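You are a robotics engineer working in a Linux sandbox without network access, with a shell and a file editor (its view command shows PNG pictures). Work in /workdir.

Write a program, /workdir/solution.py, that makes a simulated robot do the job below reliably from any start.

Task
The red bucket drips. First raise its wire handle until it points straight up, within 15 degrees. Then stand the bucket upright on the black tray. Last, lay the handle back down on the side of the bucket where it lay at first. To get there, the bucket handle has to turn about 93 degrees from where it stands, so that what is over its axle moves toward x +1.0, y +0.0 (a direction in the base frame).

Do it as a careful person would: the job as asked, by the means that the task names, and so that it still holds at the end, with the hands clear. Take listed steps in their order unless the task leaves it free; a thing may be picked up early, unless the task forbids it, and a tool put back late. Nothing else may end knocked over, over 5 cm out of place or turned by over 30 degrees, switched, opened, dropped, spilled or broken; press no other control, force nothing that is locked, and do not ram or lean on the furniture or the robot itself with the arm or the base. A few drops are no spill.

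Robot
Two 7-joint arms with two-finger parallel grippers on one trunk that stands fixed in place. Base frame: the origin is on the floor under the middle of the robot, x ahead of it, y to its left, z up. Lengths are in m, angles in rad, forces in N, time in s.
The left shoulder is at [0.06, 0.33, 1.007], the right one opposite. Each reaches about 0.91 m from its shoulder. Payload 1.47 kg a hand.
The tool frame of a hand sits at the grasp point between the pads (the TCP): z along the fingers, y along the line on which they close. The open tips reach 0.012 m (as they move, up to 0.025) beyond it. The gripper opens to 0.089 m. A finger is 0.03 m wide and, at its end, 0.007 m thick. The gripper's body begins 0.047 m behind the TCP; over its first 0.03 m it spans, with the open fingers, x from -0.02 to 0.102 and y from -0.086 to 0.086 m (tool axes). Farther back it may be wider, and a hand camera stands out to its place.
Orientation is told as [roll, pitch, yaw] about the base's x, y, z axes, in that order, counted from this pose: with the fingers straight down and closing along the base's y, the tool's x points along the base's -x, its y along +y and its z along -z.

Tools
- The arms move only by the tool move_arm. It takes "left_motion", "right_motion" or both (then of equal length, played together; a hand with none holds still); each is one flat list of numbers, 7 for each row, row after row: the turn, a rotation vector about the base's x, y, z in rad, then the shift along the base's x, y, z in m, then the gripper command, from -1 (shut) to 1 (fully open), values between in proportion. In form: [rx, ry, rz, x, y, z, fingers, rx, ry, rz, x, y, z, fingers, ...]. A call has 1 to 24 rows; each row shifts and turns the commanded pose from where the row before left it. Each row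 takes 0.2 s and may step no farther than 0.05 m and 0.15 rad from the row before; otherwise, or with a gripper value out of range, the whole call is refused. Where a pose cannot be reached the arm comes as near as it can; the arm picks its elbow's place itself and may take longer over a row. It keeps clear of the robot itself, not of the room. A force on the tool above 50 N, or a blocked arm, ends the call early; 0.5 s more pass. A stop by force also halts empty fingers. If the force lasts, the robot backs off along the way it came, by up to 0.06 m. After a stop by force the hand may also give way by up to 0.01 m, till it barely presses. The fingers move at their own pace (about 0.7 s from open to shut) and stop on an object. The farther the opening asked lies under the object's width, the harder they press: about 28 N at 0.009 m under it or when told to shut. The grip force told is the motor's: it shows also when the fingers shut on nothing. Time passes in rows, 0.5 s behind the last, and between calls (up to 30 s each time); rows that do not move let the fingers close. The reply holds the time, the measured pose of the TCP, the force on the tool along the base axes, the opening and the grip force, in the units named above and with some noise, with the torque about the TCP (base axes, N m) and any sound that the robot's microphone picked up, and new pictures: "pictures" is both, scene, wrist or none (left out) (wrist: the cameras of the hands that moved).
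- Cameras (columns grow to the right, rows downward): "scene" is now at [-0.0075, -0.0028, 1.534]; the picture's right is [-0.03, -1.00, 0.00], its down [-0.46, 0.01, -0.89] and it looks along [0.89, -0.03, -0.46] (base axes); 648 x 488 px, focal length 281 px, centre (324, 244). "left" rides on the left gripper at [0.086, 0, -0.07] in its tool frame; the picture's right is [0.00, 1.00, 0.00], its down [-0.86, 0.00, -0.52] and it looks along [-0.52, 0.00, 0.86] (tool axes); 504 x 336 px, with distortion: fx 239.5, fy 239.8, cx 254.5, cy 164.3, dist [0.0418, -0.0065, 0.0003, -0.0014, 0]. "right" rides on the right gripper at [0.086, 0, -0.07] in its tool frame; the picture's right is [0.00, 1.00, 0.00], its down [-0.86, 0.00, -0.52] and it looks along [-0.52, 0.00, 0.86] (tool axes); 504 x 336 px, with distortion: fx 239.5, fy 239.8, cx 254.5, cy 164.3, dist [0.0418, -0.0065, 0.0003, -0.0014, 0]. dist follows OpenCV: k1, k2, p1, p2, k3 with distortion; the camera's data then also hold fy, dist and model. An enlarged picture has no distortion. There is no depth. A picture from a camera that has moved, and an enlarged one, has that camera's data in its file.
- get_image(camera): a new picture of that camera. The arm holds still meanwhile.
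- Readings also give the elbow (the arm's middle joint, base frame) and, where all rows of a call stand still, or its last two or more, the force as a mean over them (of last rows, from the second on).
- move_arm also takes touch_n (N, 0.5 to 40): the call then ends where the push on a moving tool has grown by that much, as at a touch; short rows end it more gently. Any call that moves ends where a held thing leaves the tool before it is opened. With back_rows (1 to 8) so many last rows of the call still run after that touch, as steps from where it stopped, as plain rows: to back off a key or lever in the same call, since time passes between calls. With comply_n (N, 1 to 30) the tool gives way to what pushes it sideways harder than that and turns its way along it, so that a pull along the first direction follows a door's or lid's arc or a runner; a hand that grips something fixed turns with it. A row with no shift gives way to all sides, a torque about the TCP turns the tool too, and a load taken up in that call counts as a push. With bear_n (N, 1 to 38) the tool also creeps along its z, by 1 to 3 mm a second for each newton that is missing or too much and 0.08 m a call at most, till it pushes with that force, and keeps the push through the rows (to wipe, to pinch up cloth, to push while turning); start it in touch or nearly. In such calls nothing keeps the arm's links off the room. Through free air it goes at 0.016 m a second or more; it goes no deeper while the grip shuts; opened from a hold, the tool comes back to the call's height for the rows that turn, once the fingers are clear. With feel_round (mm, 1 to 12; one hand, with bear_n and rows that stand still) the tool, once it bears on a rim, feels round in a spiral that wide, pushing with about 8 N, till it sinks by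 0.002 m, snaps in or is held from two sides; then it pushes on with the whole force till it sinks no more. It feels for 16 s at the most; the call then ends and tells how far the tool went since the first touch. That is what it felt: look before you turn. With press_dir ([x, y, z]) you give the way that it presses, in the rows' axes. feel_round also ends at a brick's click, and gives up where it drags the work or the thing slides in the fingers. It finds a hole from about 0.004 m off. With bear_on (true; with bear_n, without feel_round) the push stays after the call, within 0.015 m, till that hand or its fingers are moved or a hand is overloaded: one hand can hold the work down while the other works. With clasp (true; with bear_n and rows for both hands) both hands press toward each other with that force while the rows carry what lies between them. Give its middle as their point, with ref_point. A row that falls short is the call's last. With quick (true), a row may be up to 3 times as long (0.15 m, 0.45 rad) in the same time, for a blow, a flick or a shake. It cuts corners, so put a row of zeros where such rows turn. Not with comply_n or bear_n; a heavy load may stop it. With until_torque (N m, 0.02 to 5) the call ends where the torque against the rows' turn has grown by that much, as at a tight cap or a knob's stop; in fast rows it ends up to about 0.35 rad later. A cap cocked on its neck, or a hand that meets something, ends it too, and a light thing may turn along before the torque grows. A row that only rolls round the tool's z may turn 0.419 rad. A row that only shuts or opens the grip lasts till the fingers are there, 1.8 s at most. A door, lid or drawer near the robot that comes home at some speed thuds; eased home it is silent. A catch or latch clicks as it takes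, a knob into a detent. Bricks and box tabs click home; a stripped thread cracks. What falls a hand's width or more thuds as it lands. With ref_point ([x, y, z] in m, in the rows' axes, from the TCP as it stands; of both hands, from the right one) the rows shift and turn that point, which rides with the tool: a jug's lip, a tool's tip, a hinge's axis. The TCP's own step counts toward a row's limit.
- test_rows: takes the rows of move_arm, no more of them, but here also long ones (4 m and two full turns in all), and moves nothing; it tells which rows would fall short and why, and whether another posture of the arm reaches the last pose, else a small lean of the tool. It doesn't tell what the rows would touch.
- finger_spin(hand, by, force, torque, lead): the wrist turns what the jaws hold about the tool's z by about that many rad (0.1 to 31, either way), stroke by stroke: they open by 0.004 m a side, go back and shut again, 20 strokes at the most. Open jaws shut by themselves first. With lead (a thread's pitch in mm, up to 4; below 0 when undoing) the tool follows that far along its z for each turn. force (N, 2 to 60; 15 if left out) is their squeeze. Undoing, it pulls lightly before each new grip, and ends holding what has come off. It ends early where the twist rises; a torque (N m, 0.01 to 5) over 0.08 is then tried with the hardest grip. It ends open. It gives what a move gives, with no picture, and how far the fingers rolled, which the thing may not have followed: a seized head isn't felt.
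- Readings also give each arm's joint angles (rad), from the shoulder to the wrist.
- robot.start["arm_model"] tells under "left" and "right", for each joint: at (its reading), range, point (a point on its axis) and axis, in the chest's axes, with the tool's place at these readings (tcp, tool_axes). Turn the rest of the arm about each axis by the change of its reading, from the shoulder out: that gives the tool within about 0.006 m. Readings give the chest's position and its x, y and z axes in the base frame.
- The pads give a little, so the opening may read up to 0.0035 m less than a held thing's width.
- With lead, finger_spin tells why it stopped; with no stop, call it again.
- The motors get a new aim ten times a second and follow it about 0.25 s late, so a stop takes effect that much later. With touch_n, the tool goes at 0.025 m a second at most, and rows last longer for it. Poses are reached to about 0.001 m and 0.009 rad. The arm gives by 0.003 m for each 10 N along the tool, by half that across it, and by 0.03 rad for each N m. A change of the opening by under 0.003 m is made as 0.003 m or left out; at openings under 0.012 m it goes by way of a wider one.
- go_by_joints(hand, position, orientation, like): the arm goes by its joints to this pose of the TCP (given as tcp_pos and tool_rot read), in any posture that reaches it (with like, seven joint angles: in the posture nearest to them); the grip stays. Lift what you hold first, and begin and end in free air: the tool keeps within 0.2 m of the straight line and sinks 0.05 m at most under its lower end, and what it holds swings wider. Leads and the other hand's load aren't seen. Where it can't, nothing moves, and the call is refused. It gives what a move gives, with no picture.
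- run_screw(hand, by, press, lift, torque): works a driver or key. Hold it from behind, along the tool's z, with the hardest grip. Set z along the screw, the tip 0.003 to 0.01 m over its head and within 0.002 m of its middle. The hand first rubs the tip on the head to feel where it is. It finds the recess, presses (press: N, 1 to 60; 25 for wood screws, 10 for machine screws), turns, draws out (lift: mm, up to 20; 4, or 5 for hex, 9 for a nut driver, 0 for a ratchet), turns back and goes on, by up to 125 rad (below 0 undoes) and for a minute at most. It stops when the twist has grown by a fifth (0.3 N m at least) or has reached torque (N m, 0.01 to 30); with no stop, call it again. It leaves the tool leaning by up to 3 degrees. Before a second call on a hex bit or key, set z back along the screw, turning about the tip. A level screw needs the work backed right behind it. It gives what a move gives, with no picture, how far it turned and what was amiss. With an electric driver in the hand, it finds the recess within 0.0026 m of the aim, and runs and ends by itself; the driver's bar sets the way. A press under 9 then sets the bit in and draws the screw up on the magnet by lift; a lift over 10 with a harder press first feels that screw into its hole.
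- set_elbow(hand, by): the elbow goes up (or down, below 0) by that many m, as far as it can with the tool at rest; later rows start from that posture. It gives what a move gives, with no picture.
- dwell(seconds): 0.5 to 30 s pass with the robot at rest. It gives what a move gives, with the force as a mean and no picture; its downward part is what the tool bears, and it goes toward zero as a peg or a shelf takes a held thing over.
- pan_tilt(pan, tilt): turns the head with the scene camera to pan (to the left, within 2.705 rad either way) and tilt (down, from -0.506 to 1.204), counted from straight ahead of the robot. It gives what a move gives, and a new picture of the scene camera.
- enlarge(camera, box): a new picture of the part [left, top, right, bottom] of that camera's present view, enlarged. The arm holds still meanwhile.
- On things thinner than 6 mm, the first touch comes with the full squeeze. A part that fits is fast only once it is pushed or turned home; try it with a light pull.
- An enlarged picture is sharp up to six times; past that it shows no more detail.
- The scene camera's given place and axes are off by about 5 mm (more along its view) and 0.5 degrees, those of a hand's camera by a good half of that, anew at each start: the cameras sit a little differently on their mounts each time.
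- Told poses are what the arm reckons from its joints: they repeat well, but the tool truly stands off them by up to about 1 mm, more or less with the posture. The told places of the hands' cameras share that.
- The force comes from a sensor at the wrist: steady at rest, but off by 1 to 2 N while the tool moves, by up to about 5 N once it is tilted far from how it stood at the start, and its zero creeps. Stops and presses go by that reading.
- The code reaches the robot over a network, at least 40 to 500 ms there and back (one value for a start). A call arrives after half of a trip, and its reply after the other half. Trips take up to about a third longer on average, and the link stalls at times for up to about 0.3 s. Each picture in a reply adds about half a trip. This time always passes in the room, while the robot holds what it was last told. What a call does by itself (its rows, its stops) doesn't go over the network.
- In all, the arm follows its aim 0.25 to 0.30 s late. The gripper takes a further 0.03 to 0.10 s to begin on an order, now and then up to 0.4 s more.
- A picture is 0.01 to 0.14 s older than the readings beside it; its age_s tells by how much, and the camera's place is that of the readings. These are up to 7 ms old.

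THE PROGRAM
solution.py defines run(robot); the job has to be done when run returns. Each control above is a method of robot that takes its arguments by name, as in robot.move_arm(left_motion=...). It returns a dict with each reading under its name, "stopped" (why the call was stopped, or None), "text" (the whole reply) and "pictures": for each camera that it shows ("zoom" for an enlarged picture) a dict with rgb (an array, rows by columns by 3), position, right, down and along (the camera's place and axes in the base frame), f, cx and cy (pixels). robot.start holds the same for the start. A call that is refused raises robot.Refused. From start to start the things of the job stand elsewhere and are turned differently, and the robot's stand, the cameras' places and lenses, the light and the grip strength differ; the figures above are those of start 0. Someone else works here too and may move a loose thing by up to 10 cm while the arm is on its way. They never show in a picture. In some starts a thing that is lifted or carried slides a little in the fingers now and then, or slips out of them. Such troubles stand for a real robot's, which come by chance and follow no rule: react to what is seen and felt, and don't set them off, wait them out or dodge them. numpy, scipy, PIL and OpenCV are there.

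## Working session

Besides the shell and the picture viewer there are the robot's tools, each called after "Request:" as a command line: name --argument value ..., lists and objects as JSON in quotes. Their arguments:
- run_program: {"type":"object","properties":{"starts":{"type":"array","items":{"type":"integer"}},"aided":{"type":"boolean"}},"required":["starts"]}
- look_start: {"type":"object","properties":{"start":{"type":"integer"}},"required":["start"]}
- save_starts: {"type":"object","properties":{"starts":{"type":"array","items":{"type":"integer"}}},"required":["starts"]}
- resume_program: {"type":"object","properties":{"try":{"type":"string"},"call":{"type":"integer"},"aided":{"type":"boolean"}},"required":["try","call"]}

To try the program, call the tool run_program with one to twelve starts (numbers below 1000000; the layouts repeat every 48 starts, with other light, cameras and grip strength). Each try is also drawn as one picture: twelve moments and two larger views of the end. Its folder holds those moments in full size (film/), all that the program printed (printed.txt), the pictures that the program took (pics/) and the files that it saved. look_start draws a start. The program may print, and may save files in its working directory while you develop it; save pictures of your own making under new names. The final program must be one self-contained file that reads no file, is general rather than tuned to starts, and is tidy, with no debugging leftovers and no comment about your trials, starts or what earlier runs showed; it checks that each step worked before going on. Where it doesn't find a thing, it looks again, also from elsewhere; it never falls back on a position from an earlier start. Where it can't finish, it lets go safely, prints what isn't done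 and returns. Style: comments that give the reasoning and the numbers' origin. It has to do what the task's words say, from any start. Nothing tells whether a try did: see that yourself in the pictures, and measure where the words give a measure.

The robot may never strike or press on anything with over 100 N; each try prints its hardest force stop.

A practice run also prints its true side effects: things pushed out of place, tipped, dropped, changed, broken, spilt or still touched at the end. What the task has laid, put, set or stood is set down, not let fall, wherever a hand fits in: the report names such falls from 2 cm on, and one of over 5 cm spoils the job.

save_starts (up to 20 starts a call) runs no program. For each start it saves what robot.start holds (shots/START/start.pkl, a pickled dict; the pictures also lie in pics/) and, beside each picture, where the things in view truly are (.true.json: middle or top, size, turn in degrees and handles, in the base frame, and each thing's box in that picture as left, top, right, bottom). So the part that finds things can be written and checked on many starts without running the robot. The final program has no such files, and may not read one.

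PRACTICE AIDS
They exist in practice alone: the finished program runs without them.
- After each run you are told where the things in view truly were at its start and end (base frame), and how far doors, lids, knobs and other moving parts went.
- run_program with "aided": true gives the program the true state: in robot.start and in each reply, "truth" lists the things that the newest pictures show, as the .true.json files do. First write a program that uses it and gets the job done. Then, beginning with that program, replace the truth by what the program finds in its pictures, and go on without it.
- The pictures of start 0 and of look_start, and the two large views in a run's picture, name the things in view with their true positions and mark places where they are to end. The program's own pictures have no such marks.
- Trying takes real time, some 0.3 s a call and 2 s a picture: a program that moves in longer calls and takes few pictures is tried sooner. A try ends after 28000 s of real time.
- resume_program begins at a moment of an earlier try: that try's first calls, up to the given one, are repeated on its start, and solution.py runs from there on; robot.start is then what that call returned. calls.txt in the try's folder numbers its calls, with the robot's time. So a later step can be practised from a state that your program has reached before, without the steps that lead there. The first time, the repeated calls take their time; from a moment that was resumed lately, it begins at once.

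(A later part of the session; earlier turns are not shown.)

View /workdir/runs/035_start4029/film.png

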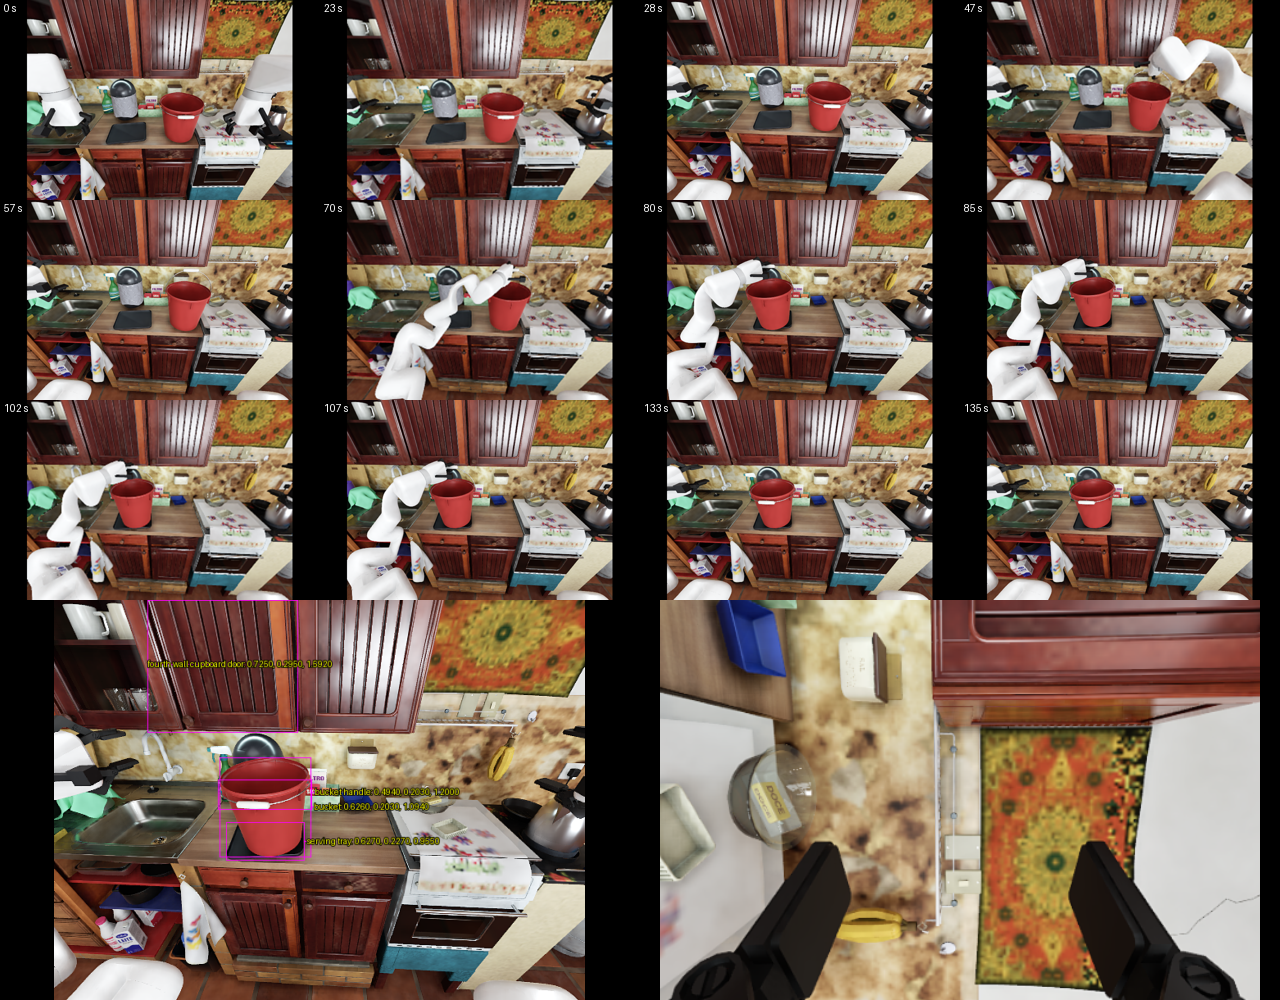

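Request:
run_program --starts '[4033,4035,4037,4038,4039,4040,4041,4043,4044,4045,4046,4047]'

```text
start 4033: the program ran to its end; ended at 144 s after 96 calls; force stops 0; side effects: none; picture: runs/036_start4033/film.png
truly, at the start (base frame, m): bucket handle middle [0.547, -0.15, 1.186], turned to 93.0 degrees (shut 93.0, open -93.0); bucket middle [0.68, -0.15, 1.08], turned -90.0 degrees; serving tray middle [0.681, 0.19, 0.955], turned -88.0 degrees; igniter button middle [0.545, -0.312, 0.887], slid to -0.0 (shut 0.0, open 0.004)
truly, at the end (base frame, m): bucket handle middle [0.549, 0.192, 1.2], turned to 93.0 degrees (shut 93.0, open -93.0); bucket middle [0.682, 0.192, 1.094], turned -90.0 degrees; serving tray middle [0.681, 0.19, 0.955], turned -88.0 degrees
truly, parts that move: bucket handle turns from 93 (shut) to -93 (open) degrees: 93 at the start, 1.8 to 93 on the way, 93 at the end; igniter button slides from 0 (shut) to 4 (open) mm: -0 at the start, -0 to -0 on the way, -0 at the end; fifth wall cupboard door turns from 0 (shut) to 100 (open) degrees: 0 at the start, 0 to 0 on the way, 0 at the end; right counter drawer slides from 0 (shut) to 328 (open) mm: 0 at the start, 0 to 0 on the way, 0 at the end; salt box lid turns from 0 (shut) to 85 (open) degrees: -0 at the start, -0 to -0 on the way, -0 at the end; counter bin lid turns from 0 (shut) to 80 (open) degrees: -0 at the start, -0 to -0 on the way, -0 at the end; fourth wall cupboard door turns from 0 (shut) to 100 (open) degrees: 0 at the start, 0 to 0 on the way, 0 at the end; left counter drawer slides from 0 (shut) to 328 (open) mm: 0 at the start, 0 to 0 on the way, 0 at the end
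The handle is at 93 degrees; the bucket leans by 0 and is off the tray.
The handle is at 3 degrees; the bucket leans by 1 and is off the tray.
The bucket stands on the tray.
The handle is at 93 degrees; the bucket leans by 0 and is on the tray.
Done.

start 4035: the program ran to its end; ended at 134 s after 103 calls; force stops 0; side effects: none; picture: runs/036_start4035/film.png
truly, at the start (base frame, m): bucket handle middle [0.497, -0.2, 1.186], turned to 93.0 degrees (shut 93.0, open -93.0); bucket middle [0.63, -0.2, 1.08], turned -90.0 degrees; serving tray middle [0.614, 0.232, 0.955], turned -95.0 degrees; igniter button middle [0.495, -0.362, 0.887], slid to -0.0 (shut 0.0, open 0.004); flowered tea towel loop middle [0.501, 0.47, 0.868], turned -90.0 degrees
truly, at the end (base frame, m): bucket handle middle [0.475, 0.21, 1.188], turned to 93.0 degrees (shut 93.0, open -93.0); bucket middle [0.613, 0.209, 1.09], turned -90.0 degrees; serving tray middle [0.614, 0.232, 0.955], turned -95.0 degrees; fourth wall cupboard door middle [0.725, 0.245, 1.592], turned to 0.0 degrees (shut 0.0, open 100.0)
truly, parts that move: bucket handle turns from 93 (shut) to -93 (open) degrees: 93 at the start, -1.9 to 93 on the way, 93 at the end; igniter button slides from 0 (shut) to 4 (open) mm: -0 at the start, -0 to -0 on the way, -0 at the end; fourth wall cupboard door turns from 0 (shut) to 100 (open) degrees: 0 at the start, 0 to 0 on the way, 0 at the end; fifth wall cupboard door turns from 0 (shut) to 100 (open) degrees: 0 at the start, 0 to 0 on the way, 0 at the end; right counter drawer slides from 0 (shut) to 328 (open) mm: 0 at the start, 0 to 0 on the way, 0 at the end; salt box lid turns from 0 (shut) to 85 (open) degrees: -0 at the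 start, -0 to -0 on the way, -0 at the end; counter bin lid turns from 0 (shut) to 80 (open) degrees: -0 at the start, -0 to -0 on the way, -0 at the end; spray bottle trigger turns from 0 (shut) to 20 (open) degrees: -0 at the start, -0 to -0 on the way, -0 at the end
The handle is at 93 degrees; the bucket leans by 0 and is off the tray.
The handle is at 2 degrees; the bucket leans by 1 and is off the tray.
The bucket stands on the tray.
The handle is at 93 degrees; the bucket leans by 3 and is on the tray.
Done.

start 4037: the program ran to its end; ended at 150 s after 94 calls; force stops 0; side effects: none; picture: runs/036_start4037/film.png
truly, at the start (base frame, m): bucket handle middle [0.497, -0.2, 1.186], turned to 93.0 degrees (shut 93.0, open -93.0); bucket middle [0.63, -0.2, 1.08], turned -90.0 degrees; serving tray middle [0.621, 0.165, 0.955], turned 81.0 degrees; igniter button middle [0.495, -0.362, 0.887], slid to -0.0 (shut 0.0, open 0.004); flowered tea towel loop middle [0.501, 0.47, 0.868], turned -90.0 degrees
truly, at the end (base frame, m): bucket handle middle [0.485, 0.162, 1.2], turned to 93.0 degrees (shut 93.0, open -93.0); bucket middle [0.618, 0.162, 1.094], turned -90.0 degrees; serving tray middle [0.621, 0.165, 0.955], turned 81.0 degrees; fourth wall cupboard door middle [0.725, 0.245, 1.592], turned to 0.0 degrees (shut 0.0, open 100.0)
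truly, parts that move: bucket handle turns from 93 (shut) to -93 (open) degrees: 93 at the start, 2 to 93 on the way, 93 at the end; igniter button slides from 0 (shut) to 4 (open) mm: -0 at the start, -0 to -0 on the way, -0 at the end; fourth wall cupboard door turns from 0 (shut) to 100 (open) degrees: 0 at the start, 0 to 0 on the way, 0 at the end; fifth wall cupboard door turns from 0 (shut) to 100 (open) degrees: 0 at the start, 0 to 0 on the way, 0 at the end; right counter drawer slides from 0 (shut) to 328 (open) mm: 0 at the start, 0 to 0 on the way, 0 at the end; salt box lid turns from 0 (shut) to 85 (open) degrees: -0 at the start, -0 to -0 on the way, -0 at the end; counter bin lid turns from 0 (shut) to 80 (open) degrees: -0 at the start, -0 to -0 on the way, -0 at the end; left counter drawer slides from 0 (shut) to 328 (open) mm: 0 at the start, 0 to 0 on the way, 0 at the end
The handle is at 93 degrees; the bucket leans by 0 and is off the tray.
The handle is at 3 degrees; the bucket leans by 1 and is off the tray.
The bucket stands on the tray.
The handle is at 93 degrees; the bucket leans by 0 and is on the tray.
Done.

start 4038: the program ran to its end; ended at 126 s after 96 calls; force stops 0; side effects: none; picture: runs/036_start4038/film.png
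truly, at the start (base frame, m): bucket handle middle [0.547, -0.15, 1.186], turned to 93.0 degrees (shut 93.0, open -93.0); bucket middle [0.68, -0.15, 1.08], turned -90.0 degrees; serving tray middle [0.662, 0.282, 0.955], turned -91.0 degrees; igniter button middle [0.545, -0.312, 0.887], slid to -0.0 (shut 0.0, open 0.004)
truly, at the end (base frame, m): bucket handle middle [0.523, 0.299, 1.203], turned to 93.0 degrees (shut 93.0, open -93.0); bucket middle [0.65, 0.299, 1.09], turned -90.0 degrees; serving tray middle [0.662, 0.282, 0.955], turned -91.0 degrees
truly, parts that move: bucket handle turns from 93 (shut) to -93 (open) degrees: 93 at the start, -1.3 to 93 on the way, 93 at the end; igniter button slides from 0 (shut) to 4 (open) mm: -0 at the start, -0 to -0 on the way, -0 at the end; fifth wall cupboard door turns from 0 (shut) to 100 (open) degrees: 0 at the start, 0 to 0 on the way, 0 at the end; right counter drawer slides from 0 (shut) to 328 (open) mm: 0 at the start, 0 to 0 on the way, 0 at the end; salt box lid turns from 0 (shut) to 85 (open) degrees: -0 at the start, -0 to -0 on the way, -0 at the end; counter bin lid turns from 0 (shut) to 80 (open) degrees: -0 at the start, -0 to -0 on the way, -0 at the end; fourth wall cupboard door turns from 0 (shut) to 100 (open) degrees: 0 at the start, 0 to 0 on the way, 0 at the end; spray bottle trigger turns from 0 (shut) to 20 (open) degrees: -0 at the start, -0 to -0 on the way, -0 at the end
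The handle is at 93 degrees; the bucket leans by 0 and is off the tray.
The handle is at 2 degrees; the bucket leans by 1 and is off the tray.
The bucket stands on the tray.
The handle is at 93 degrees; the bucket leans by 3 and is on the tray.
Done.

start 4039: the program ran to its end; ended at 134 s after 90 calls; force stops 0; side effects: none; picture: runs/036_start4039/film.png
truly, at the start (base frame, m): bucket handle middle [0.497, -0.2, 1.186], turned to 93.0 degrees (shut 93.0, open -93.0); bucket middle [0.63, -0.2, 1.08], turned -90.0 degrees; serving tray middle [0.615, 0.182, 0.955], turned -94.0 degrees; igniter button middle [0.495, -0.362, 0.887], slid to -0.0 (shut 0.0, open 0.004); flowered tea towel loop middle [0.501, 0.47, 0.868], turned -90.0 degrees
truly, at the end (base frame, m): bucket handle middle [0.48, 0.161, 1.2], turned to 93.0 degrees (shut 93.0, open -93.0); bucket middle [0.613, 0.162, 1.094], turned -90.0 degrees; serving tray middle [0.615, 0.182, 0.955], turned -95.0 degrees; fourth wall cupboard door middle [0.725, 0.245, 1.592], turned to 0.0 degrees (shut 0.0, open 100.0)
truly, parts that move: bucket handle turns from 93 (shut) to -93 (open) degrees: 93 at the start, 1.4 to 93 on the way, 93 at the end; igniter button slides from 0 (shut) to 4 (open) mm: -0 at the start, -0 to -0 on the way, -0 at the end; fourth wall cupboard door turns from 0 (shut) to 100 (open) degrees: 0 at the start, 0 to 0 on the way, 0 at the end; fifth wall cupboard door turns from 0 (shut) to 100 (open) degrees: 0 at the start, 0 to 0 on the way, 0 at the end; right counter drawer slides from 0 (shut) to 328 (open) mm: 0 at the start, 0 to 0 on the way, 0 at the end; salt box lid turns from 0 (shut) to 85 (open) degrees: -0 at the start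, -0 to -0 on the way, -0 at the end; counter bin lid turns from 0 (shut) to 80 (open) degrees: -0 at the start, -0 to -0 on the way, -0 at the end; left counter drawer slides from 0 (shut) to 328 (open) mm: 0 at the start, 0 to 0 on the way, 0 at the end
The handle is at 93 degrees; the bucket leans by 0 and is off the tray.
The handle is at 2 degrees; the bucket leans by 1 and is off the tray.
The bucket stands on the tray.
The handle is at 93 degrees; the bucket leans by 0 and is on the tray.
Done.

start 4040: the program ran to its end; ended at 119 s after 94 calls; force stops 0; side effects: none; picture: runs/036_start4040/film.png
truly, at the start (base frame, m): bucket handle middle [0.497, -0.15, 1.186], turned to 93.0 degrees (shut 93.0, open -93.0); bucket middle [0.63, -0.15, 1.08], turned -90.0 degrees; serving tray middle [0.615, 0.171, 0.955], turned 99.0 degrees; igniter button middle [0.495, -0.312, 0.887], slid to -0.0 (shut 0.0, open 0.004); flowered tea towel loop middle [0.501, 0.52, 0.868], turned -90.0 degrees; bicycle tea towel middle [0.644, -0.49, 0.961], its own corners [[0.487, -0.312, 0.869], [0.487, -0.669, 0.867], [0.853, -0.665, 0.977], [0.855, -0.309, 0.977]], 85% lying open; butter dish middle [0.675, -0.465, 0.989], turned -65.0 degrees
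truly, at the end (base frame, m): bucket handle middle [0.478, 0.171, 1.2], turned to 93.0 degrees (shut 93.0, open -93.0); bucket middle [0.61, 0.172, 1.094], turned -90.0 degrees; serving tray middle [0.615, 0.171, 0.955], turned 99.0 degrees; fourth wall cupboard door middle [0.725, 0.295, 1.592], turned to 0.0 degrees (shut 0.0, open 100.0)
truly, parts that move: bucket handle turns from 93 (shut) to -93 (open) degrees: 93 at the start, 1.5 to 93 on the way, 93 at the end; igniter button slides from 0 (shut) to 4 (open) mm: -0 at the start, -0 to -0 on the way, -0 at the end; fourth wall cupboard door turns from 0 (shut) to 100 (open) degrees: 0 at the start, 0 to 0 on the way, 0 at the end; fifth wall cupboard door turns from 0 (shut) to 100 (open) degrees: 0 at the start, 0 to 0 on the way, 0 at the end; right counter drawer slides from 0 (shut) to 328 (open) mm: 0 at the start, 0 to 0 on the way, 0 at the end; salt box lid turns from 0 (shut) to 85 (open) degrees: -0 at the start, -0 to -0 on the way, -0 at the end; counter bin lid turns from 0 (shut) to 80 (open) degrees: -0 at the start, -0 to -0 on the way, -0 at the end
The handle is at 93 degrees; the bucket leans by 1 and is off the tray.
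The handle is at 1 degrees; the bucket leans by 1 and is off the tray.
The bucket stands on the tray.
The handle is at 93 degrees; the bucket leans by 1 and is on the tray.
Done.

start 4041: the program ran to its end; ended at 158 s after 94 calls; force stops 0; side effects: none; picture: runs/036_start4041/film.png
truly, at the start (base frame, m): bucket handle middle [0.497, -0.15, 1.186], turned to 93.0 degrees (shut 93.0, open -93.0); bucket middle [0.63, -0.15, 1.08], turned -90.0 degrees; serving tray middle [0.642, 0.147, 0.955], turned -89.0 degrees; igniter button middle [0.495, -0.312, 0.887], slid to -0.0 (shut 0.0, open 0.004); flowered tea towel loop middle [0.501, 0.52, 0.868], turned -90.0 degrees; bicycle tea towel middle [0.644, -0.49, 0.961], its own corners [[0.487, -0.312, 0.869], [0.487, -0.669, 0.867], [0.853, -0.665, 0.977], [0.855, -0.309, 0.977]], 85% lying open; butter dish middle [0.675, -0.465, 0.989], turned -65.0 degrees
truly, at the end (base frame, m): bucket handle middle [0.507, 0.148, 1.2], turned to 93.0 degrees (shut 93.0, open -93.0); bucket middle [0.64, 0.147, 1.094], turned -90.0 degrees; serving tray middle [0.642, 0.147, 0.955], turned -89.0 degrees; fourth wall cupboard door middle [0.725, 0.295, 1.592], turned to 0.0 degrees (shut 0.0, open 100.0)
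truly, parts that move: bucket handle turns from 93 (shut) to -93 (open) degrees: 93 at the start, 2.6 to 93 on the way, 93 at the end; igniter button slides from 0 (shut) to 4 (open) mm: -0 at the start, -0 to -0 on the way, -0 at the end; fourth wall cupboard door turns from 0 (shut) to 100 (open) degrees: 0 at the start, 0 to 0 on the way, 0 at the end; fifth wall cupboard door turns from 0 (shut) to 100 (open) degrees: 0 at the start, 0 to 0 on the way, 0 at the end; right counter drawer slides from 0 (shut) to 328 (open) mm: 0 at the start, 0 to 0 on the way, 0 at the end; salt box lid turns from 0 (shut) to 85 (open) degrees: -0 at the start, -0 to -0 on the way, -0 at the end; counter bin lid turns from 0 (shut) to 80 (open) degrees: -0 at the start, -0 to -0 on the way, -0 at the end; left counter drawer slides from 0 (shut) to 328 (open) mm: 0 at the start, 0 to 0 on the way, 0 at the end
The handle is at 93 degrees; the bucket leans by 0 and is off the tray.
The handle is at 3 degrees; the bucket leans by 0 and is off the tray.
The bucket stands on the tray.
The handle is at 93 degrees; the bucket leans by 0 and is on the tray.
Done.

start 4043: the program ran to its end; ended at 122 s after 94 calls; force stops 0; side effects: none; picture: runs/036_start4043/film.png
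truly, at the start (base frame, m): bucket handle middle [0.497, -0.15, 1.186], turned to 93.0 degrees (shut 93.0, open -93.0); bucket middle [0.63, -0.15, 1.08], turned -90.0 degrees; serving tray middle [0.605, 0.18, 0.955], turned 75.0 degrees; igniter button middle [0.495, -0.312, 0.887], slid to -0.0 (shut 0.0, open 0.004); flowered tea towel loop middle [0.501, 0.52, 0.868], turned -90.0 degrees; bicycle tea towel middle [0.644, -0.49, 0.961], its own corners [[0.487, -0.312, 0.869], [0.487, -0.669, 0.867], [0.853, -0.665, 0.977], [0.855, -0.309, 0.977]], 85% lying open; butter dish middle [0.675, -0.465, 0.989], turned -65.0 degrees
truly, at the end (base frame, m): bucket handle middle [0.465, 0.18, 1.202], turned to 93.0 degrees (shut 93.0, open -93.0); bucket middle [0.592, 0.181, 1.09], turned -90.0 degrees; serving tray middle [0.605, 0.18, 0.955], turned 75.0 degrees; fourth wall cupboard door middle [0.725, 0.295, 1.592], turned to 0.0 degrees (shut 0.0, open 100.0)
truly, parts that move: bucket handle turns from 93 (shut) to -93 (open) degrees: 93 at the start, 1.6 to 93 on the way, 93 at the end; igniter button slides from 0 (shut) to 4 (open) mm: -0 at the start, -0 to -0 on the way, -0 at the end; fourth wall cupboard door turns from 0 (shut) to 100 (open) degrees: 0 at the start, 0 to 0 on the way, 0 at the end; fifth wall cupboard door turns from 0 (shut) to 100 (open) degrees: 0 at the start, 0 to 0 on the way, 0 at the end; right counter drawer slides from 0 (shut) to 328 (open) mm: 0 at the start, 0 to 0 on the way, 0 at the end; salt box lid turns from 0 (shut) to 85 (open) degrees: -0 at the start, -0 to -0 on the way, -0 at the end; counter bin lid turns from 0 (shut) to 80 (open) degrees: -0 at the start, -0 to -0 on the way, -0 at the end
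The handle is at 93 degrees; the bucket leans by 1 and is off the tray.
The handle is at 2 degrees; the bucket leans by 1 and is off the tray.
The bucket stands on the tray.
The handle is at 93 degrees; the bucket leans by 4 and is on the tray.
Done.

start 4044: the program ran to its end; ended at 141 s after 92 calls; force stops 0; side effects: none; picture: runs/036_start4044/film.png
truly, at the start (base frame, m): bucket handle middle [0.547, -0.1, 1.186], turned to 93.0 degrees (shut 93.0, open -93.0); bucket middle [0.68, -0.1, 1.08], turned -90.0 degrees; serving tray middle [0.636, 0.191, 0.955], turned -88.0 degrees
truly, at the end (base frame, m): bucket handle middle [0.501, 0.19, 1.2], turned to 93.0 degrees (shut 93.0, open -93.0); bucket middle [0.633, 0.189, 1.094], turned -90.0 degrees; serving tray middle [0.636, 0.192, 0.955], turned -88.0 degrees; fourth wall cupboard door middle [0.775, 0.345, 1.592], turned to 0.0 degrees (shut 0.0, open 100.0)
truly, parts that move: bucket handle turns from 93 (shut) to -93 (open) degrees: 93 at the start, 1.4 to 93 on the way, 93 at the end; fourth wall cupboard door turns from 0 (shut) to 100 (open) degrees: 0 at the start, 0 to 0 on the way, 0 at the end; fifth wall cupboard door turns from 0 (shut) to 100 (open) degrees: 0 at the start, 0 to 0 on the way, 0 at the end; igniter button slides from 0 (shut) to 4 (open) mm: -0 at the start, -0 to -0 on the way, -0 at the end; right counter drawer slides from 0 (shut) to 328 (open) mm: 0 at the start, 0 to 0 on the way, 0 at the end; salt box lid turns from 0 (shut) to 85 (open) degrees: -0 at the start, -0 to -0 on the way, -0 at the end; counter bin lid turns from 0 (shut) to 80 (open) degrees: -0 at the start, -0 to -0 on the way, -0 at the end
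The handle is at 93 degrees; the bucket leans by 1 and is off the tray.
The handle is at 1 degrees; the bucket leans by 1 and is off the tray.
The bucket stands on the tray.
The handle is at 93 degrees; the bucket leans by 1 and is on the tray.
Done.

start 4045: the program ran to its end; ended at 148 s after 94 calls; force stops 0; side effects: none; picture: runs/036_start4045/film.png
truly, at the start (base frame, m): bucket handle middle [0.547, -0.2, 1.186], turned to 93.0 degrees (shut 93.0, open -93.0); bucket middle [0.68, -0.2, 1.08], turned -90.0 degrees; serving tray middle [0.641, 0.118, 0.955], turned -98.0 degrees; igniter button middle [0.545, -0.362, 0.887], slid to -0.0 (shut 0.0, open 0.004); flowered tea towel loop middle [0.551, 0.47, 0.868], turned -90.0 degrees
truly, at the end (base frame, m): bucket handle middle [0.505, 0.119, 1.2], turned to 93.0 degrees (shut 93.0, open -93.0); bucket middle [0.638, 0.119, 1.094], turned -90.0 degrees; serving tray middle [0.641, 0.118, 0.955], turned -98.0 degrees
truly, parts that move: bucket handle turns from 93 (shut) to -93 (open) degrees: 93 at the start, 1.8 to 93 on the way, 93 at the end; igniter button slides from 0 (shut) to 4 (open) mm: -0 at the start, -0 to -0 on the way, -0 at the end; fifth wall cupboard door turns from 0 (shut) to 100 (open) degrees: 0 at the start, 0 to 0 on the way, 0 at the end; right counter drawer slides from 0 (shut) to 328 (open) mm: 0 at the start, 0 to 0 on the way, 0 at the end; salt box lid turns from 0 (shut) to 85 (open) degrees: -0 at the start, -0 to -0 on the way, -0 at the end; counter bin lid turns from 0 (shut) to 80 (open) degrees: -0 at the start, -0 to -0 on the way, -0 at the end; fourth wall cupboard door turns from 0 (shut) to 100 (open) degrees: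 0 at the start, 0 to 0 on the way, 0 at the end
The handle is at 93 degrees; the bucket leans by 1 and is off the tray.
The handle is at 3 degrees; the bucket leans by 1 and is off the tray.
The bucket stands on the tray.
The handle is at 93 degrees; the bucket leans by 1 and is on the tray.
Done.

start 4046: the program ran to its end; ended at 140 s after 96 calls; force stops 0; side effects: none; picture: runs/036_start4046/film.png
truly, at the start (base frame, m): bucket handle middle [0.497, -0.1, 1.186], turned to 93.0 degrees (shut 93.0, open -93.0); bucket middle [0.63, -0.1, 1.08], turned -90.0 degrees; serving tray middle [0.592, 0.221, 0.955], turned -82.0 degrees; bicycle tea towel middle [0.644, -0.44, 0.961], its own corners [[0.487, -0.262, 0.869], [0.487, -0.619, 0.867], [0.853, -0.615, 0.977], [0.855, -0.259, 0.977]], 85% lying open; butter dish middle [0.675, -0.415, 0.989], turned -65.0 degrees
truly, at the end (base frame, m): bucket handle middle [0.458, 0.22, 1.2], turned to 93.0 degrees (shut 93.0, open -93.0); bucket middle [0.591, 0.219, 1.094], turned -90.0 degrees; serving tray middle [0.592, 0.221, 0.955], turned -82.0 degrees; fourth wall cupboard door middle [0.725, 0.345, 1.592], turned to 0.0 degrees (shut 0.0, open 100.0); counter bin lid middle [0.807, 0.345, 1.238], turned to -0.0 degrees (shut 0.0, open 80.0)
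truly, parts that move: bucket handle turns from 93 (shut) to -93 (open) degrees: 93 at the start, 1.9 to 93 on the way, 93 at the end; fourth wall cupboard door turns from 0 (shut) to 100 (open) degrees: 0 at the start, 0 to 0 on the way, 0 at the end; counter bin lid turns from 0 (shut) to 80 (open) degrees: -0 at the start, -0 to -0 on the way, -0 at the end; fifth wall cupboard door turns from 0 (shut) to 100 (open) degrees: 0 at the start, 0 to 0 on the way, 0 at the end; igniter button slides from 0 (shut) to 4 (open) mm: -0 at the start, -0 to -0 on the way, -0 at the end; right counter drawer slides from 0 (shut) to 328 (open) mm: 0 at the start, 0 to 0 on the way, 0 at the end; salt box lid turns from 0 (shut) to 85 (open) degrees: -0 at the start, -0 to -0 on the way, -0 at the end
The handle is at 93 degrees; the bucket leans by 0 and is off the tray.
The handle is at 2 degrees; the bucket leans by 1 and is off the tray.
The bucket stands on the tray.
The handle is at 93 degrees; the bucket leans by 1 and is on the tray.
Done.

start 4047: the program ran to its end; ended at 139 s after 96 calls; force stops 0; side effects: none; picture: runs/036_start4047/film.png
truly, at the start (base frame, m): bucket handle middle [0.497, -0.2, 1.186], turned to 93.0 degrees (shut 93.0, open -93.0); bucket middle [0.63, -0.2, 1.08], turned -90.0 degrees; serving tray middle [0.596, 0.126, 0.955], turned -87.0 degrees; igniter button middle [0.495, -0.362, 0.887], slid to -0.0 (shut 0.0, open 0.004); flowered tea towel loop middle [0.501, 0.47, 0.868], turned -90.0 degrees
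truly, at the end (base frame, m): bucket handle middle [0.461, 0.126, 1.2], turned to 93.0 degrees (shut 93.0, open -93.0); bucket middle [0.594, 0.125, 1.094], turned -90.0 degrees; serving tray middle [0.596, 0.126, 0.955], turned -86.0 degrees; fourth wall cupboard door middle [0.725, 0.245, 1.592], turned to 0.0 degrees (shut 0.0, open 100.0)
truly, parts that move: bucket handle turns from 93 (shut) to -93 (open) degrees: 93 at the start, 1.7 to 93 on the way, 93 at the end; igniter button slides from 0 (shut) to 4 (open) mm: -0 at the start, -0 to -0 on the way, -0 at the end; fourth wall cupboard door turns from 0 (shut) to 100 (open) degrees: 0 at the start, 0 to 0 on the way, 0 at the end; fifth wall cupboard door turns from 0 (shut) to 100 (open) degrees: 0 at the start, 0 to 0 on the way, 0 at the end; right counter drawer slides from 0 (shut) to 328 (open) mm: 0 at the start, 0 to 0 on the way, 0 at the end; salt box lid turns from 0 (shut) to 85 (open) degrees: -0 at the start, -0 to -0 on the way, -0 at the end; counter bin lid turns from 0 (shut) to 80 (open) degrees: -0 at the start, -0 to -0 on the way, -0 at the end
The handle is at 93 degrees; the bucket leans by 0 and is off the tray.
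The handle is at 2 degrees; the bucket leans by 0 and is off the tray.
The bucket stands on the tray.
The handle is at 93 degrees; the bucket leans by 0 and is on the tray.
Done.
```

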